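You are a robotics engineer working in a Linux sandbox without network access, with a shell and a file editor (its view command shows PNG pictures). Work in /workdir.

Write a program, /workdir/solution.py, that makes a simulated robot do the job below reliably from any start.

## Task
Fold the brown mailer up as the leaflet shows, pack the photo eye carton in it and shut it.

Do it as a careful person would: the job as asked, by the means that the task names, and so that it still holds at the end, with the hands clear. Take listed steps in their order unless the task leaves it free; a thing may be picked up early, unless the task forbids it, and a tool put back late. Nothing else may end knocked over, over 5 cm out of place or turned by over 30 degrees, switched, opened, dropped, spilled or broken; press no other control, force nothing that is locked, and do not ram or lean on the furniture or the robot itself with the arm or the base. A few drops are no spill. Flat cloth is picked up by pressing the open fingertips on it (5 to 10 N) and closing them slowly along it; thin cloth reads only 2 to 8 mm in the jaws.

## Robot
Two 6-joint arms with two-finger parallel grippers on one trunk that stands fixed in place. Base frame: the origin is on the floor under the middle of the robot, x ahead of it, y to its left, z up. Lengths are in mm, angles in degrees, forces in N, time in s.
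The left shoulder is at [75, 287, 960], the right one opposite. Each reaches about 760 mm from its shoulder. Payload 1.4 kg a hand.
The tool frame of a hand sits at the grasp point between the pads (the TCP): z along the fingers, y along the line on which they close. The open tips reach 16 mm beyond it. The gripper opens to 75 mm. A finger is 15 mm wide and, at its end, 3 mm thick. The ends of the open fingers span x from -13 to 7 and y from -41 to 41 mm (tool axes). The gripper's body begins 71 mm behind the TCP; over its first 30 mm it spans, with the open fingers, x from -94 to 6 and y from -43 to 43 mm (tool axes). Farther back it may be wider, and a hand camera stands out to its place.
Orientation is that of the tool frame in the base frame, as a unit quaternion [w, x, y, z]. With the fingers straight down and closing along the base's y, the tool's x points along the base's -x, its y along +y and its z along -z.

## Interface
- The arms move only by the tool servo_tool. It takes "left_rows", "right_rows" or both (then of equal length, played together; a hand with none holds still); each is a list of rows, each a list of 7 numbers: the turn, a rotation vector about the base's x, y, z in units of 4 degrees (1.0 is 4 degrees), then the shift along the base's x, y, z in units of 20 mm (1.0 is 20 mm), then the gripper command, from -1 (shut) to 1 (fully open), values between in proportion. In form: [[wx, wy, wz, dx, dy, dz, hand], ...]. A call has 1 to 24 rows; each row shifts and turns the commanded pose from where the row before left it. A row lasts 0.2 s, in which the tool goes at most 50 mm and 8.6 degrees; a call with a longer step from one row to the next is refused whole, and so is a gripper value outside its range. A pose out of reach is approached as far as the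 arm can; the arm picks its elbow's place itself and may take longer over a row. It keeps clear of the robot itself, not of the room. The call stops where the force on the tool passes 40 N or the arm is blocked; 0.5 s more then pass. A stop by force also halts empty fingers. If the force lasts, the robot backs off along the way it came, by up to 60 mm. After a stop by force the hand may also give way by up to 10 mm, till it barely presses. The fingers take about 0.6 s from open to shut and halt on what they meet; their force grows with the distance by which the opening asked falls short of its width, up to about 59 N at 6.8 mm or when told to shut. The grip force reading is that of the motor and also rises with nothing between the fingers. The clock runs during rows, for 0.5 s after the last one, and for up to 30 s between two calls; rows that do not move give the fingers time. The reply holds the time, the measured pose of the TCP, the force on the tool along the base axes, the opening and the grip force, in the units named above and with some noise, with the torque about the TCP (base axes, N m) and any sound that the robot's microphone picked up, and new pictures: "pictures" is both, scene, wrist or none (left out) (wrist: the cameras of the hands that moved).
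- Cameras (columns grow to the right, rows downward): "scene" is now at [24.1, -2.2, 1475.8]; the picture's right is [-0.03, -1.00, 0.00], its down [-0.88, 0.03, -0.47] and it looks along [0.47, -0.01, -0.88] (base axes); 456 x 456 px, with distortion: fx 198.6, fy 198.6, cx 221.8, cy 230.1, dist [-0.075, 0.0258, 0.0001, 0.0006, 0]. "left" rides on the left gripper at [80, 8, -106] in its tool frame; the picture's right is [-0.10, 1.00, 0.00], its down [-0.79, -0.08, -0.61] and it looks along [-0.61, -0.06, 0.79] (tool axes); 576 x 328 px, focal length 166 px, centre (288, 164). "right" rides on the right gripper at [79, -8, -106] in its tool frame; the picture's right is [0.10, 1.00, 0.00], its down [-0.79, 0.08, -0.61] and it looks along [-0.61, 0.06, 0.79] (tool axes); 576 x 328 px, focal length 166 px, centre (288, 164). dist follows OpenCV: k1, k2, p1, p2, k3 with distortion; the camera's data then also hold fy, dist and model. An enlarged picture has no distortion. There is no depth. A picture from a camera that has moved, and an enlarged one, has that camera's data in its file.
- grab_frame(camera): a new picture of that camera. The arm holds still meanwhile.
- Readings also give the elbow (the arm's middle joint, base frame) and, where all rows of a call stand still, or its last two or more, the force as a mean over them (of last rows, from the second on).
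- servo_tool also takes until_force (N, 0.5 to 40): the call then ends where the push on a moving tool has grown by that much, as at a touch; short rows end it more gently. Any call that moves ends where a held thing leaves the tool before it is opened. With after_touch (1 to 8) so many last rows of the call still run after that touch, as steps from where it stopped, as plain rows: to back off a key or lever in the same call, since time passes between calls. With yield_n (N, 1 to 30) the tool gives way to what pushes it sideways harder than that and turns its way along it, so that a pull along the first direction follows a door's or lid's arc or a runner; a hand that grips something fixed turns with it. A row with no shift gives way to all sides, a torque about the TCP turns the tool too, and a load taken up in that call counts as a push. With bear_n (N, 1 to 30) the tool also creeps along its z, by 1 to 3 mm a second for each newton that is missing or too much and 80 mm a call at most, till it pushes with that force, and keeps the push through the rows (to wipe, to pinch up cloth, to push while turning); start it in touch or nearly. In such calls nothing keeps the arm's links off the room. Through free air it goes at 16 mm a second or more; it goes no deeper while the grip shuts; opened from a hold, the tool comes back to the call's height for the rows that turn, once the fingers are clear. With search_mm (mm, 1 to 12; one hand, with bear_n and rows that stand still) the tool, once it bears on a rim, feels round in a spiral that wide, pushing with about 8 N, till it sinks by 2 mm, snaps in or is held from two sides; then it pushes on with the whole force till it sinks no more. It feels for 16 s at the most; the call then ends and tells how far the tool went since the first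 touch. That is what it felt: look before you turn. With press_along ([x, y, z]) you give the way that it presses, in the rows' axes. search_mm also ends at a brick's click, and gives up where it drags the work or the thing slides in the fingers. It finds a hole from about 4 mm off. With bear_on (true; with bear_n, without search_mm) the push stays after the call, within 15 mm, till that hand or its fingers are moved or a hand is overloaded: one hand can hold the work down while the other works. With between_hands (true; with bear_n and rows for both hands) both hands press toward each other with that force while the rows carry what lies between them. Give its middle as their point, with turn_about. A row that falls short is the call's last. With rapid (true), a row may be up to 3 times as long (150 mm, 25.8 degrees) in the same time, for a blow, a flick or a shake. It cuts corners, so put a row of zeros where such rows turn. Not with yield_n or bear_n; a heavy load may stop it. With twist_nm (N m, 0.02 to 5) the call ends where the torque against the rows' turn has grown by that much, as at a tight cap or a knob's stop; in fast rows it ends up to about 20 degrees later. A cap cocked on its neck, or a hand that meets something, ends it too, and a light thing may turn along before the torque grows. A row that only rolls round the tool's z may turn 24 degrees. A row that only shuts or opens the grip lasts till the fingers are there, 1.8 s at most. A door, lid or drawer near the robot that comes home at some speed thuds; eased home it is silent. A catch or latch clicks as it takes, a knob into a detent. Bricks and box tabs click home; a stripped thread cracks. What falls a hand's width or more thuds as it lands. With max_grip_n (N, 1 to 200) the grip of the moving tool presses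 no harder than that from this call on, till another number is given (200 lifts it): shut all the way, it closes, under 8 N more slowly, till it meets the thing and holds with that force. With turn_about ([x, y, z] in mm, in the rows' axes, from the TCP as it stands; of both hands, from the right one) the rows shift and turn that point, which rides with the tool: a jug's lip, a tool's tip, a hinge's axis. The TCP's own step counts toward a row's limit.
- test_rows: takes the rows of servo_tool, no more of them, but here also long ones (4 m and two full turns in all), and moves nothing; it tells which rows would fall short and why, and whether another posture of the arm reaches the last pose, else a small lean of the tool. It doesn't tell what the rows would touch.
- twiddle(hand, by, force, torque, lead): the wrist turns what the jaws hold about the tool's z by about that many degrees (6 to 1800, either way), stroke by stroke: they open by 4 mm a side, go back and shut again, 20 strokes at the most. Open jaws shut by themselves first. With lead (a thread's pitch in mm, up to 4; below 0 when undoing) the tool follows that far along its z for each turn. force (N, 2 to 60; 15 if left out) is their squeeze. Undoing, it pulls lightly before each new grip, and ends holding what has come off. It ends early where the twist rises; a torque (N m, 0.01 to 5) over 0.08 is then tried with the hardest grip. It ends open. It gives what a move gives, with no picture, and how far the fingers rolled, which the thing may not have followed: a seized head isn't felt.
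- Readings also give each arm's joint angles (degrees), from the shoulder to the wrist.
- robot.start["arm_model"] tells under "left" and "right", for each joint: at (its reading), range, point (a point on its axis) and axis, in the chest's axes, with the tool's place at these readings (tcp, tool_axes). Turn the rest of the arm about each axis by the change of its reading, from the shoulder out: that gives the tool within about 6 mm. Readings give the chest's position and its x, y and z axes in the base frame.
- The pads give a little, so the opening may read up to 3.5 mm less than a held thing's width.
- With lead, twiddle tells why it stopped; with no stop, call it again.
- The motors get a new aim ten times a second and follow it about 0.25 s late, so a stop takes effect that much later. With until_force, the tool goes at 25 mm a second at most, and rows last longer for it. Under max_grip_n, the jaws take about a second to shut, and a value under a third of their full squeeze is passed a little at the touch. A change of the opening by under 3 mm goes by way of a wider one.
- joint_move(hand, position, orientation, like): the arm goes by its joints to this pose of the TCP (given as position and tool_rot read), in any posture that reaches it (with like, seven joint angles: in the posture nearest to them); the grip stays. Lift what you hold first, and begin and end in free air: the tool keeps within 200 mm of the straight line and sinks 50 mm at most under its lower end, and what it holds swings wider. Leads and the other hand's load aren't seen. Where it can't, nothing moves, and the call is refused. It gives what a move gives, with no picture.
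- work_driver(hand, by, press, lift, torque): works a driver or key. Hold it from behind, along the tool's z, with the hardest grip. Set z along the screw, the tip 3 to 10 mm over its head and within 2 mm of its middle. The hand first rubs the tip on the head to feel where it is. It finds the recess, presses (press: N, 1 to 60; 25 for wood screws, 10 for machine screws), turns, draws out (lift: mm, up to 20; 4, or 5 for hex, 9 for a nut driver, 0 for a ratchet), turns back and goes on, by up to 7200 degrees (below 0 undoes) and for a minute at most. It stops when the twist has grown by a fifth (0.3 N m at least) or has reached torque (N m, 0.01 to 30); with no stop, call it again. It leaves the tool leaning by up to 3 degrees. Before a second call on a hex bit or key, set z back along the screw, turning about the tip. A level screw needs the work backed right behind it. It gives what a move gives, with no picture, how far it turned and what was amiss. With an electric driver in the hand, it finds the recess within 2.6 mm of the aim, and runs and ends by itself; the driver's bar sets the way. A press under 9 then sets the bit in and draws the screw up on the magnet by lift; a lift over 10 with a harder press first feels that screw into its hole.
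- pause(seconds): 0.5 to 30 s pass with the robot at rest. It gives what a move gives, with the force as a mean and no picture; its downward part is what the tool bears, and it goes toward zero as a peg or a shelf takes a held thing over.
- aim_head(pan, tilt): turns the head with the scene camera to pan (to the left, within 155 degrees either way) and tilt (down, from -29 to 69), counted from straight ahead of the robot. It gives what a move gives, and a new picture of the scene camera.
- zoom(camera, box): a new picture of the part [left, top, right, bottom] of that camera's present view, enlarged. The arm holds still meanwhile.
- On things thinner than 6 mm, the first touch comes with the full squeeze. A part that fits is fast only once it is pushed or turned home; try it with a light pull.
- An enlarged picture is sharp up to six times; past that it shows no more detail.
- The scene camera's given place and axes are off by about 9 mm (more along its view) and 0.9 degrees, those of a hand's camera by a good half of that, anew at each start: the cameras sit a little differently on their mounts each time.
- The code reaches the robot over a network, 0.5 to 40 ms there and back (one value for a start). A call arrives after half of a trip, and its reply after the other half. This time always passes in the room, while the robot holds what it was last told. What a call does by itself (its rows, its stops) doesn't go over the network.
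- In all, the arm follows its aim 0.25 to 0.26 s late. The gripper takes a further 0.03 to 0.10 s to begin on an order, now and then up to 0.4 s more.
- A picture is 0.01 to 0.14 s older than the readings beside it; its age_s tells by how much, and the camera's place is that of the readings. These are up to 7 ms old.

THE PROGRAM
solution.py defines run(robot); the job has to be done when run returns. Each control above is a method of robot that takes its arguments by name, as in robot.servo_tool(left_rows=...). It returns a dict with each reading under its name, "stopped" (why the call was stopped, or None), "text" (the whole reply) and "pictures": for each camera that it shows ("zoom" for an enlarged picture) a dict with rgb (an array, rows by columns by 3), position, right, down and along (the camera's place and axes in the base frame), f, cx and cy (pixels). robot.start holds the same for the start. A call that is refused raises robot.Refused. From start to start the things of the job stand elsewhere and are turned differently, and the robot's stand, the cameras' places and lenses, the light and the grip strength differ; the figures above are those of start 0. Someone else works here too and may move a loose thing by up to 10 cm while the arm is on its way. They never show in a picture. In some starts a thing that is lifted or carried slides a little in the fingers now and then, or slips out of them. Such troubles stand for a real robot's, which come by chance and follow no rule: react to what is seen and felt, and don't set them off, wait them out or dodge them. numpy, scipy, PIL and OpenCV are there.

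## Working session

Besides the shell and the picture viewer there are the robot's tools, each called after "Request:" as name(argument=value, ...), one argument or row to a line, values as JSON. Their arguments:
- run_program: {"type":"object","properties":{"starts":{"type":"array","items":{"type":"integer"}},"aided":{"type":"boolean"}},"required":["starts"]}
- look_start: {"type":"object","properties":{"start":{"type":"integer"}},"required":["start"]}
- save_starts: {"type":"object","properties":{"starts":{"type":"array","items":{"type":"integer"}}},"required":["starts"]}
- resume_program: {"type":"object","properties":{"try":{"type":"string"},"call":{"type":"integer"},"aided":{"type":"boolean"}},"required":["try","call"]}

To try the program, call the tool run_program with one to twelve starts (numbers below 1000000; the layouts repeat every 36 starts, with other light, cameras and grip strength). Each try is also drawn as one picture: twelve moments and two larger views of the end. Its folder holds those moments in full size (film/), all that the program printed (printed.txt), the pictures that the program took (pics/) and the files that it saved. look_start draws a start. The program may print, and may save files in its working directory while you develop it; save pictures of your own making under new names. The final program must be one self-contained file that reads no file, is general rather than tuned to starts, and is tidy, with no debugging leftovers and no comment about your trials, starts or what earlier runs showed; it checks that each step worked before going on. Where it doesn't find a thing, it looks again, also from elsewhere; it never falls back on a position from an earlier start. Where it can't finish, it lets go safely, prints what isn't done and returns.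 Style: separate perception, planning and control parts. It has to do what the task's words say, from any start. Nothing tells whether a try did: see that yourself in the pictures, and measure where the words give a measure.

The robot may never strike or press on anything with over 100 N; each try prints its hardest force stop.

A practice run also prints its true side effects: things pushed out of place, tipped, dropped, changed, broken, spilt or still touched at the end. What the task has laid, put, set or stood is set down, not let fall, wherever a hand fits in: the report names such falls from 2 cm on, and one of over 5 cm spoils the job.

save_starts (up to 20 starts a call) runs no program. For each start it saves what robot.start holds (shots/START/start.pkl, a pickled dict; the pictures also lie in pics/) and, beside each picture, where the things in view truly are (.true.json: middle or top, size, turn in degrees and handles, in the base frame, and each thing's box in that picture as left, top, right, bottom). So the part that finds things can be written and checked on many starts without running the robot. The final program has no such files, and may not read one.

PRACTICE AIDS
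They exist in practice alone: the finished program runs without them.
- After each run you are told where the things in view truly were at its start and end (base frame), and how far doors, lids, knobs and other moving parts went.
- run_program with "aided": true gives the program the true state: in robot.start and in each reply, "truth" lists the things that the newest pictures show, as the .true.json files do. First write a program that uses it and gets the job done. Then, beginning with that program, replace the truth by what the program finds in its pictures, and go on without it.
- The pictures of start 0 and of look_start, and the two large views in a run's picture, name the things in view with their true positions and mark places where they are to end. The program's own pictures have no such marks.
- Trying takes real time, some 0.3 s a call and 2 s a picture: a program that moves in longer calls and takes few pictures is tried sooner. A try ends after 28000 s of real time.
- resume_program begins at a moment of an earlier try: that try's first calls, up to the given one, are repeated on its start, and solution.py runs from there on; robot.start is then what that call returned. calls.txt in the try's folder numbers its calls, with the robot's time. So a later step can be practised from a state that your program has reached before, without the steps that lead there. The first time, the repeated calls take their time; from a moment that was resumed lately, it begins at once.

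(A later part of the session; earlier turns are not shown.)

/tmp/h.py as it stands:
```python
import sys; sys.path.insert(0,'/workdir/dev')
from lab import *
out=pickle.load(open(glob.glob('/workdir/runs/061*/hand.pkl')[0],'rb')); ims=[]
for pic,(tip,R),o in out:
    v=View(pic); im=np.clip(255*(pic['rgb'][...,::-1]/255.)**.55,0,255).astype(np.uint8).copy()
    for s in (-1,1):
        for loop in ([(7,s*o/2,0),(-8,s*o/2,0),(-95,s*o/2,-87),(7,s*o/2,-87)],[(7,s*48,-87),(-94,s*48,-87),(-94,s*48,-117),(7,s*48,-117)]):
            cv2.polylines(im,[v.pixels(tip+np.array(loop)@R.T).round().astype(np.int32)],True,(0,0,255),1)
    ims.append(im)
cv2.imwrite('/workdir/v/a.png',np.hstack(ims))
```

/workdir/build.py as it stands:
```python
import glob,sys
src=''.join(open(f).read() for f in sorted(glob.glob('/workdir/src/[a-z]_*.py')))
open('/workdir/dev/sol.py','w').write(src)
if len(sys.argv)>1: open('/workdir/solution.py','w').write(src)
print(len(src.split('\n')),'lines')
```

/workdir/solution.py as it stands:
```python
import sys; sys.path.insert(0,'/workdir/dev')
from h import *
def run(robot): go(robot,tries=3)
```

```bash
cd /workdir && sed -n 200,300p src/d_see.py && cat src/f_places.py
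```

```text
    middle = view.pixels(mailer.points(rim))
    along = unit(view.pixels(mailer.points(rim[:, :3] + rim[:, [5, 4, 3]] * vec(0, -0.5, 0.5))) - middle)
    normals = along[:, ::-1] * vec(1, -1)
    outward = view.pixels(mailer.points(rim[:, :3] + rim[:, [5, 3, 4]] * vec(0, 1, 1))) - middle
    normals *= np.where((outward * normals).sum(1) < 0, -1, 1)[:, None]
    lifts = np.where(((view.pixels(mailer.points(rim, HALF)) - middle) * normals).sum(1) < 0, -HALF, HALF)
    pixels = view.pixels(mailer.points(rim, lifts))
    seen = view.inside(pixels) & (sample(view.hidden, pixels) < 0.5)
    return rim[seen], lifts[seen], pixels[seen], normals[seen]


def silhouette(view, mailer):
    return painted(view.light.shape, [view.pixels(face) for face in card_faces(mailer)])


def fit_mailer(view, mailer, spreads):
    """Refine the place and the named angles by the edges; gives the mailer and the share of its outline that fits."""
    names = list(spreads)
    start = np.r_[mailer.place.values(), [mailer.angles.get(name, 0) for name in names]]
    values, spread = start, vec(8, 8, 5, *spreads.values())

    def posed(values):
        return Mailer(Place(*values[:3]), {**mailer.angles, **dict(zip(names, values[3:]))})

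    for reach in (36, 26, 18, 12, 7, 4, 2.5):
        trial = posed(values)
        rows, lifts, pixels, normals = card_edges(view, trial)
        if len(rows) < 20:
            return mailer, 0.0
        outer = sample(silhouette(view, trial), pixels + 1.8 * normals) < 0.3
        inner = ~outer & (rows[:, 5] < 0) & unshaded(view, trial, trial.points(rows, lifts))
        (offset, found), (inner_offset, inner_found) = (ends(view, pixels, normals, reach) for ends in (card_ends, shade_ends))
        offset, found = np.where(outer, offset, inner_offset), outer & found | inner & inner_found

        def misfit(values):
            shift = view.pixels(posed(values).points(rows[found], lifts[found])) - pixels[found]
            return (shift * normals[found]).sum(1) - offset[found]

        for _ in range(2):
            values, _ = robust_step(misfit, values, start, spread, reach / 3, np.where(outer, 0.15, 0.05)[found])
    return posed(values), (np.abs(misfit(values)) < 1.5)[outer[found]].sum() / max(outer.sum(), 30)


def unshaded(view, mailer, points):
    """Which of these points no panel hides from the camera."""
    eye, points, seen = mailer.place.local(view.position), mailer.place.local(points), np.ones(len(points), bool)
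    for index, (rot, shift) in enumerate(panel_poses(mailer.angles).values()):
        start, ends = (eye - shift) @ rot, (points - shift) @ rot
        share = start[2] / (start[2] - ends[:, 2] + 1e-9)
        cells = np.clip(start[:2] + share[:, None] * (ends - start)[:, :2] + 280, 0, 559).astype(int)
        seen &= (share < 0) | (share > 0.998) | (PANEL_CHART[cells[:, 1], cells[:, 0]] != index)
    return seen


PANEL_CHART = sum((index + 1) * ndimage.binary_erosion(painted((560, 560), [np.array(panel.outline) + 280]))
                  for index, panel in enumerate(PANELS.values())) - 1


def card_evidence(view):
    """1 where card is seen, -1 where there is plainly none."""
    return view.brown * 1.0 - ~(view.brown | view.hidden | grown(view.yellow, 15))


def scan_crease(view, mailer, name):
    """The mailer with one crease at the angle at which the outline and the shading of the card fit best."""
    evidence, shade = card_evidence(view), np.log(cv2.GaussianBlur(view.light, (0, 0), 1.2) + 0.05)
    moving = [index for index, other in enumerate(NAMES) if hangs_on(other, name)]

    def merit(trial):
        rows, lifts, pixels, normals = card_edges(view, trial, RIM[np.isin(RIM[:, 0], moving)])
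        area = evidence[silhouette(view, trial)].sum()
        if len(rows) == 0:
            return area
        seen = unshaded(view, trial, trial.points(rows, lifts))
        step = np.abs(sample(shade, pixels + 2.5 * normals) - sample(shade, pixels - 2.5 * normals))
        return area + 24 * (np.minimum(step / 0.15, 1) - 0.45)[seen].sum()

    return max((mailer.bent({name: angle}) for angle in np.arange(*CREASE_SCAN[name.split()[-1]], 5.0)), key=merit)


CREASE_SCAN = {'ear': (-60, 115), 'outer': (0, 100), 'wing': (0, 130), 'flap': (-10, 110), 'lid': (-30, 95),
               'back': (0, 140), 'front': (0, 140)}


def measure_mailer(view, mailer, changed, doubtful):
    """Scan the doubtful creases and fit the whole; gives the mailer and how well it fits, 1 at best."""
    spreads = {name: 8.0 if name in (*changed, *doubtful) else 2.5
               for name in ('back', 'lid', 'front', *mailer.angles, *doubtful)}
    for again in (False, True):
        scanned = mailer
        for name in doubtful:
            scanned = scan_crease(view, scanned, name)
        if again and all(abs(scanned.angle(name) - mailer.angle(name)) < 5 for name in doubtful):
            break
        mailer, share = fit_mailer(view, scanned, spreads)
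    cover = silhouette(view, mailer)
    wrong = shrunk(card_evidence(view) * np.where(cover, -1, 1) > 0, 5) & grown(cover, 45)
    return mailer, share - 4 * wrong.sum() / max(cover.sum(), 1)


def table_chart(view, middle, normal, across, along):


# ----------------------------------------------------------------------- planning: the places

STAND = 150.0    # no part of a low arm may come nearer to the robot's stand
AMPLE = 2.0      # margins count in units of what is needed; more than this is no better
OVERHANG = 25
DRAG_SPOTS = [(x * s, y) for s in (1, -1) for x, y in ((60, -25), (60, 25), (120, 30), (120, -30), (178, 0), (55, 135), (55, 190))]
PARK = {'left': Goal(vec(230, 480, 930), axes(-EZ, -EX), 0, NO_FORCE),
        'right': Goal(vec(250, -450, 930), axes(-EZ, -EX), 0, NO_FORCE)}
WALLS_UP = {'back': 88, 'front': 90}
Stage = namedtuple('Stage', 'angles rests strokes')


def side_angles(hand, locked=True):
    """The creases of a side when it is locked, or when it has been rolled in and has sprung open."""
    return {f'{hand} {name}': 90 if locked else angle
            for name, angle in (('front ear', 81), ('back ear', 81), ('outer', 50), ('top', 43), ('inner', 62))}


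def stages():
    """For each part of the work: the mailer's shape, the points that must lie on the table, the strokes."""
    def side(hand):
        holder, grip = OTHER[hand], HOLD_GRIP[OTHER[hand]]
        strokes = chain([stroke(holder, front_grip(grip, 90, 8))], fold_ears(hand), roll_box(holder, grip),
                        raise_side(hand), stand_lid_up(hand), bend_side_in(hand), roll_side_in(hand),
                        squeeze_side(hand, 17), rub_side_down(hand, grip, 20), leave_side(hand))
        if hand == 'left':
            strokes = chain(strokes, leave_front(holder, grip), take_front(hand, HOLD_GRIP[hand], 90))
        return Stage({**WALLS_UP, **(side_angles('left') if hand == 'right' else {})},
                     [(SIGN[holder] * (grip.x + 12), -66, 0)] + [(SIGN[hand] * x, -50, 0) for x in (110, 160)], strokes)

    floor = [(x, y, 0) for x in (-102, 102) for y in (-65, 65)]
    grip, lid, across = SCOOP_GRIP, {'back': 87, 'lid': 0}, on_lid(60, 74, 20, 50, 0)
    walls = chain(pitch_floor(grip), push_back_over(grip, 30), crush_back(grip, vec(68, 27, 38)), push_front_over(grip),
                  crush_front(vec(80, -27, 37)), take_front('right', HOLD_GRIP['right'], 86))
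    shutting = chain(leave_front('left', HOLD_GRIP['left']), hold_wall('right'), bend_wing('left', lid),
                     crush_wing('left', lid), hold_wall('left'), bend_wing('right', lid), crush_wing('right', lid),
                     bend_flap('right', lid), lower_lid('right', 0, 53), enter_flap('right', across),
                     release_flap('right', on_lid(71, 74, 31, 50, 0)), press_lid('right'))
    return {'scoop': Stage({}, [], scoop_front()), 'walls': Stage({}, floor, walls), 'left': side('left'),
            'right': side('right'),
            'lid': Stage({**WALLS_UP, **side_angles('left'), **side_angles('right')},
                         [(x, -56, 0) for x in (-93, 93)], shutting)}


def moments(strokes):
    """Each goal of the strokes as (hand, goal, the other hand's goal at that time)."""
    now = {}
    for item in strokes:
        now.update({hand: goals[-1] for hand, goals in item.paths.items()})
        for hand, goals in item.paths.items():
            yield from ((hand, goal, now.get(OTHER[hand]) if goal is goals[-1] else None) for goal in goals)


def best_option(options, checks, margin):
    """Of rows (most margin, cost, option), the one whose least margin less its cost is the greatest."""
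    best, choice, checks = -np.inf, None, list(checks)
    for most, cost, option in sorted(options, key=lambda row: row[1] - row[0]):
        if most - cost <= best:
            break
        for index, check in enumerate(checks):
            most = min(most, margin(option, check))
            if most - cost <= best + 0.03:
                checks.insert(0, checks.pop(index))
                break
        else:
            best, choice = most - cost, (option, most)
    if choice is None:
        raise Failure('there is no room on the table')
    return choice


class Planner:
    """Chooses where and how to work, so that the arms reach and nothing else is touched."""

    def __init__(self, arms, edge, leaflet, others):
        self.arms, self.edge, self.leaflet, self.others = arms, edge, leaflet, others
        self.stages = {name: stage._replace(strokes=list(stage.strokes)) for name, stage in stages().items()}

    def room(self, points, cartons=()):
        """How far these points are from the leaflet, the other things and these cartons."""
        gaps = [sin(36) * (points[..., 2] - TABLE) - cos(36) * self.leaflet.beyond(points)]
        return np.min(gaps + [carton.gap(points) for carton in (*self.others, *cartons)], 0)

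    def balls(self, hand, goal):
        """The balls of an arm at a goal, and its margin to its joints' limits and to the stand."""
        arm = self.arms[hand]
        q, limit = arm.readings(goal.tip, goal.rot)
        centres, radii = arm.spheres(q + arm.errors[:6])
        lead = q + arm.give(q, arm.bearable(q, goal.force)) if goal.force.any() else q
        aimed = arm.spheres(lead)[0] if goal.force.any() else centres - arm.errors[12:15]
        stand = (np.maximum(aimed[:, 0] - STAND, aimed[:, 2] - 910) - radii).min()
        limit = min(limit, (lead - Arm.LOW).min(), (Arm.HIGH - lead).min())
        return centres + arm.errors[12:15], radii, min(limit / 12, stand / 20)

    def margin(self, hand, goal, other=None, cartons=()):
        centres, radii, margin = self.balls(hand, goal)
        margin = min(margin, (self.room(centres, cartons) - radii).min() / 15 + 0.5)
        if other is not None:
            others, sizes, _ = self.balls(OTHER[hand], other)
            gap = (np.linalg.norm(centres[:, None] - others, axis=2) - radii[:, None] - sizes).min()
            margin = min(margin, (gap + 30) / 15)
        return margin

    def place_for(self, name, near, cartons):
        """The best place of the mailer for a stage, and its margin."""
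        stage, normal, options = self.stages[name], self.edge.normal, []
        outline = card_points(stage.angles, np.vstack([RIM[RIM[:, 5] < 0][::3, :3], GRID[::11]]))
        for yaw in bearing(normal) - 90 + np.arange(-56, 17, 6):
            rot = turn(EZ, yaw)
            if stage.rests:
                depths = -(stage.rests @ rot.T @ normal).min() + np.arange(0, 170, 18)
            else:
                depths = [-OVERHANG - rot @ vec(SCOOP_GRIP.x, -109.3, 0) @ normal]
            for depth, x in product(depths, np.arange(290, 480, 12)):
                place = Place(x, (self.edge.offset + depth - x * normal[0]) / normal[1], yaw)
                room = self.room(place.world(outline), cartons).min()
                cost = np.linalg.norm((place.values() - near.values()) * vec(1, 1, 2)) / 600
                options.append((min((room - 4) / 14, AMPLE), cost, place))

        def margin(place, check):
            hand, goal, other = check
            return self.margin(hand, to_world(goal, place, hand), other and to_world(other, place, OTHER[hand]), cartons)

        return best_option(options, moments(stage.strokes), margin)

    def places(self, start, cartons):
        """A place for each stage, and the least margin of all."""
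        places, least = {}, AMPLE
        for name in self.stages:
            start, margin = self.place_for(name, start, cartons)
            places[name], least = start, min(least, margin)
        return places, least

    def route(self, outline, start, end, cartons=(), hand=None, hold=None):
        """Places by which a thing with this outline slides from start to end without meeting the others."""
        def way(via):
            corners = [start, Place(*via, start.yaw), Place(*via, end.yaw), end] if via else [start, end]
            return [start] + [between(a, b, s) for a, b in zip(corners, corners[1:]) for s in np.arange(1, 7) / 6]

        def merit(via):
            places = way(via)
            room = [self.room(place.world(outline), cartons).min() for place in places]
            steps = np.diff([place.origin for place in places], axis=0)
            reach = min(self.margin(hand, to_world(hold, place, hand)) for place in places[::6]) if hand else AMPLE
            return (min(*room, 15, 30 * reach) + 0.1 * np.minimum(room, 15).mean()
                    - 0.02 * np.linalg.norm(steps, axis=1).sum() - bool(via))

        vias = [between(start, end, 0.5).origin + vec(x, y, 0) for x, y in product(range(-90, 91, 30), repeat=2)]
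        return way(max([None] + [tuple(via[:2]) for via in vias if self.edge.beyond(via) > 70], key=merit))

    def pressing(self, hand, route, spot, opening, cartons=(), force=7):
        """The goals of a hand that presses on a spot of a sliding thing, and their margin."""
        def goal(lean, index):
            outward = turn(EZ, lean[1]) @ unit((tips[index] - self.arms[hand].shoulder) * LEVEL)
            rot = axes(outward * sin(lean[0]) - EZ * cos(lean[0]), -outward)
            way = unit(tips[min(index + 1, len(tips) - 1)] - tips[max(index - 1, 0)])
            return Goal(tips[index] + 7 * sin(lean[0]) * EZ, rot, opening, load(force * (0.65 * way - EZ)))

        def margin(lean, check):
            return self.margin(hand, moved(goal(lean, check[0]), 0, 0, check[1]), cartons=cartons)

        tips = [place.world(spot) for place in route]
        options = [(AMPLE, lean[0] / 60 + abs(lean[1]) / 200, lean) for lean in product((8, 18, 28, 38), (0, -25, 25))]
        checks = [(index, 0) for index in range(0, len(route), 3)] + [(0, 80), (len(route) - 1, 80)]
        lean, least = best_option(options, checks, margin)
        return [goal(lean, index) for index in range(len(route))], least

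    def drag_blank(self, route, cartons):
        """The paths of both hands as they press on two spots of the blank that lie well apart."""
        def margin(paths, index):
            return self.margin('right', paths['right'][index], paths['left'][index]) - 0.5

        spots = [(x, y, 2 * HALF) for x, y in DRAG_SPOTS if self.edge.beyond(route[-1].world((x, y, 0))) > 20]
        options = []
        for (left, a), (right, b) in product(*([self.pressing(hand, route, spot, 0, cartons) for spot in spots] for hand in HANDS)):
            apart = np.array([one.tip - other.tip for one, other in zip(left, right)])
            options.append((min(a, b, np.linalg.norm(apart[0]) / 60 - 2, apart[:, 1].min() / 60),
                            left[0].rot[2, 2] + right[0].rot[2, 2], dict(left=left, right=right)))
        return best_option(options, range(0, len(route), 3), margin)[0]

    def lookouts(self, hand, place):
        """Varied poses from which a hand's camera sees the flat blank."""
        shoulder, middle = self.arms[hand].shoulder, place.world((0, 20, 0))
        middle[0] = max(middle[0], 370)
        outward = unit((middle - shoulder) * LEVEL)
        aside, reach = np.cross(EZ, outward), (middle - shoulder) @ outward
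        for out, side, roll, farther, across, height in (
                (30, 0, 0, 0, 0, 120), (12, 25, 70, -40, -50, 70), (45, 0, 85, 30, 60, 70),
                (12, -25, -70, -40, 50, 70), (45, 0, -85, 30, -60, 70), (10, 0, 0, -30, 0, 50)):
            rot = axes(outward * sin(out) / cos(out) + aside * sin(side) / cos(side) - EZ, -outward) @ turn(EZ, roll)
            radius = np.clip(reach + farther, 330, 460 if out < 20 else 560)
            goal = Goal(middle + outward * (radius - reach) + aside * across + EZ * height, rot, 0, NO_FORCE)
            goals = [moved(goal, shift, 0, 0) for shift in (0, 25, 50, 75)]
            yield from [goal for goal in goals if self.margin(hand, goal) > 0.9][:1]

    def workroom(self, places):
        """Balls, as rows of (x, y, z, radius), that fill what the mailer and the hands take up near the table."""
        rows = []
        for name, place in places.items():
            stage = self.stages[name]
            rows += [(*point, 20) for point in Mailer(place, stage.angles).points(GRID[::7])]
            for hand, goal, _ in moments(stage.strokes):
                rows += list(np.column_stack(self.balls(hand, to_world(goal, place, hand))[:2]))
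        return np.array([row for row in rows if row[2] - row[3] < TABLE + 50])

    def spare_spot(self, carton, mailer, workroom=(), reach=560, clear=20):
        """The nearest place for the carton that is clear of the mailer and of the work, and easy to reach."""
        def merit(place):
            trial = carton._replace(place=place)
            corners = trial.corners()
            room = min((trial.gap(balls[:, :3]) - balls[:, 3]).min() + 15, self.room(corners).min(),
                       1.5 * self.edge.beyond(corners).min() - 15)
            beyond = np.linalg.norm((place.origin - shoulder) * LEVEL) - reach
            return (20 * min(room - 30, 0) - np.linalg.norm(place.origin - carton.place.origin) - 3 * max(beyond, 0)
                    - 0.3 * abs(wrap(outward - place.yaw, 180)))

        balls = np.array([*workroom, *[(*point, clear) for point in mailer.points(GRID[::7])]])
        shoulder = self.arms['right'].shoulder
        outward = bearing(carton.place.origin - shoulder)
        yaws = carton.place.yaw + np.clip(wrap(outward - carton.place.yaw, 180), -50, 50) * vec(1, 0.5, 0)
        return max((Place(*(carton.place.origin[:2] + shift), yaw)
                    for shift in product(range(-200, 201, 20), repeat=2) for yaw in yaws), key=merit)

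    def loaded_margin(self, goal, points):
        """The margin of the right arm where it also has to stay off these points and the table."""
        centres, radii, _ = self.balls('right', goal)
        gaps = np.minimum(cdist(centres, points).min(1), centres[:, 2] - TABLE + 8) - radii
        elbow = self.arms['right'].readings(goal.tip, goal.rot)[0][2]
        return min(self.margin('right', goal), gaps.min() / 12, (elbow - 38) / 12,
                   hand_gap(goal, points[points[:, 2] > TABLE + 5]).min() / 5)

    def transfer(self, carton, mailer):
        """The goals at which the carton is gripped and set down in the tray, and their margin."""
        def goals(option):
            flip, tilt, shift, end, roll = option
            rot = turn(EZ, flip) @ leaning(tilt, 0, 0)
            hold = vec(shift, 0, max(carton.size[2] - 18, 8))
            grip = Goal(carton.place.world(hold), carton.place.rot @ rot, min(carton.size[1] + 24, 75), NO_FORCE)
            packed = Place(*mailer.place.world((12, roll / 3, 0))[:2], mailer.place.yaw + end + flip)
            drop = Goal(packed.world(hold + 3.5 * EZ), packed.rot @ rot, carton.size[1] + 10, NO_FORCE)
            return grip, swung(drop, turn(mailer.place.rot[:, 0], roll), mailer.place.world((0, -carton.size[1] / 2, 3)))

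        def margin(option, check):
            share, height = check
            goal = raised(partway(*goals(option), share), height)
            return self.loaded_margin(goal, card) if share in (0, 1) else self.margin('right', goal)

        card = mailer.points()
        options = [(0.8, roll / 60 + abs(tilt) / 300 + abs(shift) / 60
                    + abs(wrap(mailer.place.yaw + end + flip - carton.place.yaw)) / 600, (flip, tilt, shift, end, roll))
                   for flip, tilt, shift, end, roll in product((0, 180), range(-42, 43, 6), (0, -18, 18), (0, 180), (3, 6, 9))]
        option, least = best_option(options, [*product((0, 1), (0, 30, 60)), *product((0.25, 0.5, 0.75), [40])], margin)
        return *goals(option), least

    def carrying(self, grip, drop, mailer):
        """The goal by which the carton comes to the side of the tray, and the margin of that way."""
        def way(spot):
            own = to_own(drop, mailer.place, 'right')
            goals = moved(own, *spot, 40), way_into_tray(own)[0]
            return [raised(grip, 35)] + [to_world(goal, mailer.place, 'right') for goal in goals]

        def margin(spot, check):
            goal = partway(*way(spot)[check[0]:check[0] + 2], check[1])
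            return min(self.loaded_margin(goal, card), (cdist([goal.tip], card).min() - 50) / 12)

        card = mailer.points()
        vias = {spot: way(spot)[1] for spot in product((180, 210, 240, 270, 300), (-70, -25, 20, 60, 100, 140))}
        options = [(1.5, np.linalg.norm(via.tip - grip.tip) / 500 + max(40 - self.edge.beyond(via.tip), 0) / 100, spot)
                   for spot, via in vias.items()]
        spot, least = best_option(options, product((0, 1), np.arange(1, 9) / 8), margin)
        return vias[spot], least
```

```bash
cd /workdir && python3 build.py x && wc solution.py && cp solution.py fallback_v1.py && for s in 47 43 49 37; do echo "--- $s"; sed -n '/== .* fold_wing_l/,/fold_flap/p' runs/130_start$s/log.txt | cut -c1-130; done
```

```text
2304 lines
  2303  13467 113697 solution.py
--- 47
== #363 fold_wing_l t836
#364 look lean_on 0.94 err[-0.2  1.3]-0.1 mv[ 0. -1.]0 
#373 look lean_on 0.97 err[-0.3  1.7]-0.2 mv[ 2. -2.]-0 
#374 look fold_wing 0.94 err[-3.5  2.4]-0.1 mv[15. -4.]-2 Lw1/?
#397 look fold_wing -0.18 -0.04 0.94 err[-0.3  1.4]-0.2 mv[31. -6.]-1 Lw1/?
Trouble in the step "fold the left wing": the wing sticks out.
#401 look attempt 0.94 err[-0.9  1.2]-0.0 mv[ 1. -1.]0 
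#402 look lean_on 0.92 err[-0.9  1.3]0.0 mv[ 1. -1.]0 
#410 look lean_on 0.93 err[-0.5  1.1]-0.1 mv[ 1. -1.]0 
#411 look fold_wing 0.93 err[-0.5  1. ]-0.0 mv[ 1. -1.]0 Lw1/?
#431 look fold_wing 0.93 err[-0.9  1.5]-0.4 mv[-1. -1.]1 Lw51/?
Trouble in the step "fold the left wing": the wing sticks out.
#435 look attempt 0.92 err[-0.9  1.7]-0.6 mv[ 1. -2.]1 
#436 look lean_on 0.91 err[-0.8  1.8]-0.6 mv[ 1. -2.]1 
#444 look lean_on 0.91 err[-0.9  1.7]-0.4 mv[ 1. -2.]0 
#445 look fold_wing 0.90 err[-0.9  1.6]-0.4 mv[ 1. -2.]0 Lw49/?
#456 look fold_wing 0.92 err[-0.9  1.5]-0.3 mv[ 2. -7.]4 Lw51/?
Trouble in the step "fold the left wing": the wing sticks out.
GAVE UP fold the left wing Li=96 Ro=90 Rt=93 Ri=86 F=88 RF=90 Lo=90 Lt=83 B=91 lid=2 Lw=48 LF=90 LB=90 RB=90 flap=-1 Rw=1
track 4.0
calls 458 real 1018s cpu 60s sim 819s
--- 43
== #336 fold_wing_l t911
#337 look lean_on 0.99 err[-0.6  1.6]0.0 mv[ 1. -2.]-0 
#344 look lean_on 0.98 err[-0.8  1.8]0.3 mv[ 1. -2.]-0 
#345 look fold_wing 0.95 err[-0.8  1.9]0.3 mv[ 1. -2.]-0 Lw-1/?
#364 look fold_wing 0.94 err[-0.9  1.6]0.3 mv[-0.  1.]-2 Lw60/?
Trouble in the step "fold the left wing": the wing sticks out.
#368 look attempt 0.95 err[-0.6  2. ]0.4 mv[ 1. -2.]-0 
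#369 look lean_on 0.95 err[-0.5  2. ]0.4 mv[ 1. -2.]-0 
#376 look lean_on 0.93 err[-0.9  1.7]0.2 mv[ 1. -2.]-0 
#377 look fold_wing 0.95 err[-0.8  1.5]0.2 mv[ 1. -2.]-0 Lw59/?
#387 look fold_wing 0.92 err[-0.9  1.8]0.3 mv[ 1. -0.]-1 Lw81/80
== #387 fold_wing_r t1014
#391 look lean_on 0.94 err[-0.9  1.7]0.3 mv[ 1. -2.]-0 
#399 look lean_on 0.92 err[-0.9  1.8]0.4 mv[ 1. -2.]-0 
#400 look fold_wing 0.89 err[-0.9  1.8]0.4 mv[ 1. -2.]-0 Rw-0/?
#418 look fold_wing 0.88 err[-0.9  1.7]0.3 mv[ 0. -2.]0 Rw58/?
Trouble in the step "fold the right wing": the wing sticks out.
#422 look attempt 0.94 err[-1.   1.4]-0.0 mv[ 1. -1.]-0 
#423 look lean_on 0.94 err[-1.   1.4]-0.0 mv[ 1. -1.]0 
#431 look lean_on 0.88 err[-1.   1.7]0.2 mv[ 1. -2.]-0 
#432 look fold_wing 0.86 err[-1.   1.7]0.2 mv[ 1. -2.]-0 Rw58/?
#442 look fold_wing 0.87 err[-1.   1.7]0.6 mv[ 1. -2.]-0 Rw95/91
== #442 fold_flap t1113
--- 49
== #395 fold_wing_l t1133
#396 look lean_on 0.94 err[-0.1  1. ]-0.1 mv[ 0. -1.]0 
#405 look lean_on 0.94 err[-0.6  0.7]0.1 mv[-0.  0.]0 
#406 look fold_wing 0.91 err[-0.6  0.9]0.0 mv[ 1. -1.]-0 Lw0/?
#426 look fold_wing 0.77 err[-0.5  1.2]-0.2 mv[ 3. -6.]3 Lw47/?
Trouble in the step "fold the left wing": the wing sticks out.
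#430 look attempt 0.93 err[-0.2  0.8]-0.4 mv[ 0. -1.]0 
#431 look lean_on 0.92 err[-0.1  0.8]-0.4 mv[ 0. -1.]0 
#440 look lean_on 0.83 err[-0.4  0.9]-0.1 mv[ 0. -1.]0 
#441 look fold_wing 0.84 err[-0.4  0.9]-0.1 mv[ 0. -1.]0 Lw47/?
#451 look fold_wing 0.81 err[-0.4  1.1]-0.3 mv[0. 1.]-0 Lw90/90
== #451 fold_wing_r t1227
#455 look lean_on 0.93 err[0.1 1.1]-0.2 mv[ 0. -1.]0 
#461 look lean_on 0.91 err[0.1 1. ]-0.2 mv[-0. -1.]0 
#462 look fold_wing 0.91 err[0.1 0.9]-0.1 mv[-0. -1.]0 Rw-0/?
#485 look fold_wing 0.88 err[-0.5  1.1]0.0 mv[ 1. -1.]-0 Rw55/?
Trouble in the step "fold the right wing": the wing sticks out.
#489 look attempt 0.92 err[0.1 1. ]-0.1 mv[-0. -1.]0 
#490 look lean_on 0.92 err[0.2 1. ]-0.1 mv[-0. -1.]0 
#496 look lean_on 0.86 err[0.1 0.9]-0.1 mv[-0. -1.]0 
#497 look fold_wing 0.85 err[0.1 0.9]-0.1 mv[-0. -1.]0 Rw55/?
#509 look fold_wing 0.87 err[-0.1  1.1]0.0 mv[-0. -1.]0 Rw92/91
== #509 fold_flap t1337
--- 37
== #301 fold_wing_l t794
#302 look lean_on 0.93 err[-0.4  1.4]0.2 mv[ 0. -1.]-0 
#311 look lean_on 0.93 err[-0.6  1.5]0.2 mv[ 0. -1.]0 
#312 look fold_wing 0.94 err[-0.7  1.5]0.2 mv[ 1. -1.]-0 Lw-0/?
#333 look fold_wing 0.93 err[-0.6  1.7]0.1 mv[1. 2.]-2 Lw50/?
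Trouble in the step "fold the left wing": the wing sticks out.
#337 look attempt 0.93 err[-0.7  1.5]0.3 mv[ 1. -2.]-0 
#338 look lean_on 0.93 err[-0.6  1.5]0.3 mv[ 1. -2.]-0 
#347 look lean_on 0.94 err[-0.7  1.5]0.2 mv[ 1. -1.]-0 
#348 look fold_wing 0.95 err[-0.6  1.4]0.2 mv[ 1. -1.]-0 Lw48/?
#372 look fold_wing 0.95 err[-0.9  1.5]0.2 mv[2. 0.]-1 Lw101/99
== #372 fold_wing_r t917
#376 look lean_on 0.94 err[-0.3  1.4]0.4 mv[ 1. -1.]-0 
#384 look lean_on 0.91 err[-0.4  1.6]0.3 mv[ 0. -1.]-0 
#385 look fold_wing 0.92 err[-0.4  1.6]0.3 mv[ 0. -2.]-0 Rw1/?
#403 look fold_wing 0.91 err[-0.7  1.3]0.4 mv[ 1. -1.]-0 Rw75/72
Trouble in the step "fold the right wing": the wing sticks out.
#407 look attempt 0.89 err[-0.5  1.3]0.4 mv[ 1. -1.]-0 
#408 look lean_on 0.90 err[-0.5  1.3]0.4 mv[ 0. -1.]-0 
#415 look lean_on 0.90 err[-0.5  1.1]0.4 mv[ 0. -1.]-0 
#416 look fold_wing 0.93 err[-0.5  1.2]0.4 mv[ 0. -1.]-0 Rw75/72
#427 look fold_wing 0.94 err[-0.5  1.1]0.4 mv[ 0. -1.]-0 Rw87/91
== #427 fold_flap t1013
```

```bash
cd /workdir && ls runs/130_start47 | head -40; sed -n '360,400p' runs/130_start47/calls.txt | cut -c1-120; cat runs/130_start47/printed.txt | head; grep -h "look" runs/130_start*/log.txt | awk '{for(i=1;i<=NF;i++) if($i ~ /^mv/){s=$0; sub(/.*mv\[/,"",s); split(s,a,/[] ]+/); n=0; for(k=1;k<=3;k++){ if(a[k]!=""&&n<2){n++; if(a[k]+0>14||a[k]+0<-14){print; break}}}}}' | grep -v "slide_to_edge" | cut -c1-130 | head -40
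```

```text
calls.txt
film
film.png
log.txt
looks.pkl
pics
printed.txt
solution.py
state0.pkl
state117.pkl
state134.pkl
state172.pkl
state206.pkl
state232.pkl
state263.pkl
state325.pkl
state363.pkl
state458.pkl
state50.pkl
state6.pkl
360 652.9 s servo_tool
361 656.2 s servo_tool
362 656.2 s zoom
363 656.6 s zoom
364 656.8 s zoom
365 662.5 s servo_tool
366 663.2 s servo_tool
367 664.0 s servo_tool
368 664.7 s servo_tool
369 665.4 s servo_tool
370 666.1 s servo_tool
371 667.5 s servo_tool
372 669.2 s servo_tool
373 669.2 s zoom
374 669.6 s zoom
375 674.8 s servo_tool
376 675.8 s servo_tool
377 676.5 s servo_tool
378 677.2 s servo_tool
379 678.4 s servo_tool
380 679.1 s servo_tool
381 684.5 s servo_tool
382 686.0 s servo_tool
383 688.4 s servo_tool
384 689.9 s servo_tool
385 693.2 s servo_tool
386 694.0 s servo_tool
387 694.9 s servo_tool
388 695.7 s servo_tool
389 698.2 s servo_tool
390 699.5 s servo_tool
391 701.6 s servo_tool
392 704.4 s servo_tool
393 705.6 s servo_tool
394 709.3 s servo_tool
395 709.3 s zoom
396 712.5 s zoom
397 712.6 s zoom
398 717.1 s servo_tool
399 720.4 s servo_tool
400 720.4 s zoom
#181 look attempt 0.60 0.61 err[-0.2  0.5]0.1 mv[-5. 24.]7 
#195 look pinch_front 0.65 err[0.8 2.1]-0.8 mv[  3. -21.]0 F92/96
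#374 look fold_wing 0.94 err[-3.5  2.4]-0.1 mv[15. -4.]-2 Lw1/?
#397 look fold_wing -0.18 -0.04 0.94 err[-0.3  1.4]-0.2 mv[31. -6.]-1 Lw1/?
#229 look attempt 0.59 0.71 err[-0.1  1. ]-0.3 mv[24.  0.]-1 Lo7/50 Lt43/10 Li62/1
```

```bash
cd /workdir && ls runs/130_start47/pics | wc -l; cat dev/sl.py | head -30; python3 dev/sl.py 130_start47 373 374 397
```

```text
166
"""show saved looks: sl.py run n n n"""
import sys; sys.path.insert(0,'/workdir/dev')
from lk import *
L=[d for d in loadlooks(sys.argv[1]) if str(d['n']) in sys.argv[2:]]
imgs=[]
for d in L:
    v=view_of(d); print(d['n'],d['who'],{AB[k]:round(x) for k,x in d['true'][1].items()})
    imgs.append((v.rgb,draw(v,mk(d['est']))))
save([i[0] for i in imgs]+[i[1] for i in imgs],'/workdir/v/a.png',len(imgs))
373 lean_on {'Lt': 83, 'Li': 96, 'Ro': 90, 'Rt': 85, 'Ri': 95, 'F': 88, 'B': 88, 'lid': 0, 'flap': 0, 'Rw': 1, 'RF': 90, 'LB': 90, 'RB': 90}
374 fold_wing {'Lt': 83, 'Li': 96, 'Ro': 90, 'Rt': 90, 'Ri': 90, 'F': 88, 'B': 88, 'lid': 0, 'flap': 0, 'Rw': 1, 'RF': 90, 'LB': 90, 'RB': 90}
397 fold_wing {'Lo': 90, 'Lt': 83, 'Li': 96, 'Ro': 90, 'Rt': 90, 'Ri': 90, 'F': 88, 'B': 88, 'lid': -1, 'Rw': 1, 'LF': 90, 'RF': 90, 'RB': 90}
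```

View /workdir/v/a.png

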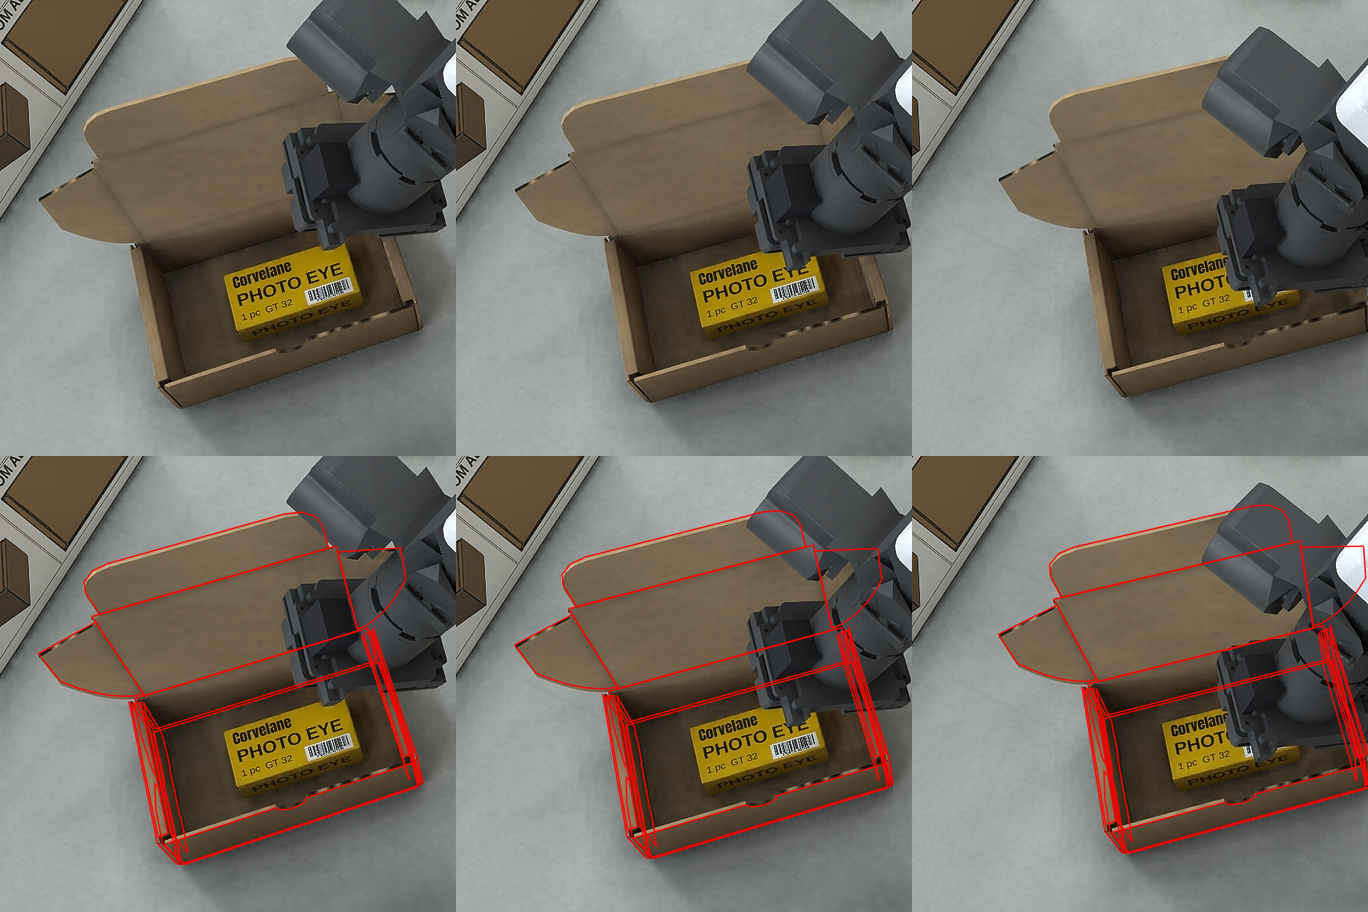

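```bash
cd /workdir && echo 40; sed -n '/== .* raise_back/,$p' runs/130_start40/log.txt | cut -c1-140; echo 41; sed -n '/== .* raise_front/,$p' runs/130_start41/log.txt | cut -c1-140; grep places runs/130_start41/log.txt; echo 51; sed -n '/== .* tuck_ears_l/,$p' runs/130_start51/log.txt | cut -c1-140
```

```text
40
== #127 raise_back t380
#144 look raise_back 0.72 err[-0.6  0.3]-0.1 mv[0. 1.]1 F87/91 B86/86 LB-15/-13 RB-15/-13
== #144 raise_front t427
#172 look raise_front 0.85 err[-0.3  0.3]-0.0 mv[2. 3.]5 F125/126
   #174 ! stopped in row 4 (right hand): the force on the tool passed its limit at 40 N (the readings are from after the
Trouble in the step "stand the front wall up": the arm was stopped: stopped in row 4 (right hand): the force on the tool passed its limit at
#181 look attempt 0.60 0.61 err[-0.2  0.5]0.1 mv[-5. 24.]7 
#185 look pinch_front 0.59 0.58 0.59 0.60 err[-0.1  0.5]0.1 mv[ 0. -1.]-0 
#195 look pinch_front 0.65 err[0.8 2.1]-0.8 mv[  3. -21.]0 F92/96
Trouble in the step "stand the front wall up": the front wall is not between the fingers.
#199 look attempt 0.74 err[-0.3  0.2]-0.2 mv[ 4. 14.]7 
#200 look pinch_front 0.77 err[-0.3  0.1]-0.2 mv[ 0. -0.]0 
#210 look pinch_front 0.41 0.69 err[-0.3  0.5]0.0 mv[ -0. -11.]-4 F60/58
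Trouble in the step "stand the front wall up": the front wall is not between the fingers.
GAVE UP stand the front wall up Lo=0 Lt=0 Li=-0 B=77 lid=0 flap=0 Lw=0 Rw=1 LF=-0 LB=-13 RB=-13 Ro=0 Rt=0 F=58 RF=1 Ri=0
track 3.0
calls 212 real 524s cpu 60s sim 367s
41
== #149 raise_front t509
#175 look raise_front 0.92 err[0.2 0.6]0.0 mv[ 1. -0.]4 F129/130
#184 look raise_front 0.98 err[0.3 0.8]-0.4 mv[-0. -0.]0 F79/? LF-8/-9 RF-7/?
== #184 tuck_ears_l t561
#185 look pinch_front 0.97 err[0.3 0.7]-0.4 mv[-0. -1.]0 
#193 look pinch_front 0.82 err[0.2 0.5]-0.0 mv[-0.  3.]-0 F85/88
#196 look bring 0.89 err[-0.2  0.9]-0.0 mv[ 1. -3.]0 F87/90
#210 look tuck_ears 0.89 err[-0.1  1.2]-0.1 mv[ 1. -0.]-0 B73/72 LF84/80 LB75/?
== #210 lock_side_l t619
#213 look lock_side 0.86 err[0.4 1.2]-0.2 mv[ 1. -3.]-0 Lo20/?
   #215 ! left hand out of reach, approached as far as the arm can: row 1 (row 1: the arm would meet the robot's body; s
Trouble in the step "lock the side wall on the left": the arm was stopped: it came too near to the robot.
#221 look attempt 0.95 err[0.5 0.4]-0.3 mv[ 2. -4.]1 
#222 look pinch_front 0.95 err[0.6 0.5]-0.3 mv[-1. -0.]0 
#231 look pinch_front 0.71 err[-0.   1.1]-0.0 mv[ -0. -12.]0 F91/91 Lo19/11
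   #232 ! left hand out of reach, approached as far as the arm can: row 19 (row 19: the arm would meet the robot's body;
Trouble in the step "lock the side wall on the left": the arm was stopped: it came too near to the robot.
#238 look attempt 0.93 err[0.1 1.1]0.1 mv[ 4. -6.]-0 
#239 look pinch_front 0.93 err[0.1 1. ]0.1 mv[-0. -1.]-0 
#248 look pinch_front 0.73 err[-0.1  1. ]0.1 mv[ 0. -8.]-0 F88/91 Lo14/7
Trouble in the step "lock the side wall on the left": the front wall is not between the fingers.
GAVE UP lock the side wall on the left Lo=12 Lt=1 Li=0 Lw=1 LF=79 LB=74 Ro=0 Rt=0 F=82 B=73 lid=-0 RF=-6 RB=-15 Rw=1 Ri=-0 flap=-0
track 3.0 raise_back:l33
calls 250 real 680s cpu 84s sim 470s
places d216 1 sc(362,57,-48) wa(398,86,-54) le(398,21,-66) ri(374,170,-96) li(374,66,-84) 0.6
places d216 0 sc(362,57,-48) wa(398,60,-54) le(398,13,-60) ri(374,170,-96) li(374,66,-84) 1.1
places d216 1 sc(362,57,-48) wa(398,60,-54) le(398,13,-60) ri(374,170,-96) li(374,66,-84) 1.1
51
== #172 tuck_ears_l t454
#173 look pinch_front 0.95 err[0.5 0.5]-0.1 mv[-1. -1.]0 
#182 look pinch_front 0.79 err[0.1 0.8]-0.3 mv[2. 3.]-0 F85/89
#185 look bring 0.84 err[0.1 0.8]-0.1 mv[0. 0.]-0 F86/90
#199 look tuck_ears 0.87 err[0.2 0.3]-0.1 mv[1. 1.]-1 B73/72 LF80/79 LB87/?
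== #199 lock_side_l t512
#205 look lock_side 0.37 0.44 0.47 0.40 err[2.  4.2]-2.4 mv[ 5. -4.]-1 Lo14/10
   #222 ! stopped in row 5 (left hand): the force on the tool passed its limit at 40 N (the readings are from after the 
Trouble in the step "lock the side wall on the left": the arm was stopped: stopped in row 5 (left hand): the force on the tool passed its li
#229 look attempt 0.59 0.71 err[-0.1  1. ]-0.3 mv[24.  0.]-1 Lo7/50 Lt43/10 Li62/1
#230 look pinch_front 0.71 err[0.  0.8]-0.3 mv[ 0. -1.]0 Lo7/50 Lt43/10 Li62/1
#243 look pinch_front 0.57 0.54 0.58 0.54 err[0.  0.6]-0.4 mv[1. 5.]-0 F89/89 Lo6/49 Lt43/10
#249 look bring 0.48 0.51 0.45 0.53 err[0.  0.8]-0.1 mv[2. 1.]-1 F90/90 Lo6/49 Lt42/10
#255 look lock_side 0.57 0.52 0.57 0.58 err[-0.2  0.8]-0.1 mv[ 4. -5.]-1 Lo13/50 Lt42/10
#275 look lock_side 0.62 err[-0.4  1. ]-0.2 mv[2. 0.]-1 B82/81 LF80/84 LB80/? Lo11/51 Lt43/10 Li65/1
Trouble in the step "lock the side wall on the left": the tabs have not clicked home.
#281 look attempt 0.73 err[-0.5  1. ]-0.2 mv[ 1. -1.]1 Lo10/51 Lt42/10 Li66/1
#282 look pinch_front 0.73 err[-0.3  1.2]-0.1 mv[ 0. -1.]0 Lo9/51 Lt42/10 Li66/1
#294 look pinch_front 0.56 0.54 0.56 0.52 err[0.1 0.9]-0.3 mv[ 1. -1.]-0 F90/90 Lo9/49 Lt42/10
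#297 look lock_side 0.61 err[0.7 1.1]-0.0 mv[ 5. -5.]-1 Lo19/50 Lt42/10
#316 look lock_side 0.65 err[-0.3  0.8]-0.3 mv[1. 1.]-1 B80/78 LF80/85 LB81/? Lo11/51 Lt43/10 Li66/1
Trouble in the step "lock the side wall on the left": the tabs have not clicked home.
GAVE UP lock the side wall on the left Lo=51 Lt=10 Li=1 F=82 B=78 lid=-1 flap=-0 Lw=0 LF=80 LB=78 Ro=0 Rt=0 Ri=0 Rw=1 RF=-6 RB=-13
track 9.0 raise_back:l35
calls 320 real 888s cpu 86s sim 613s
```

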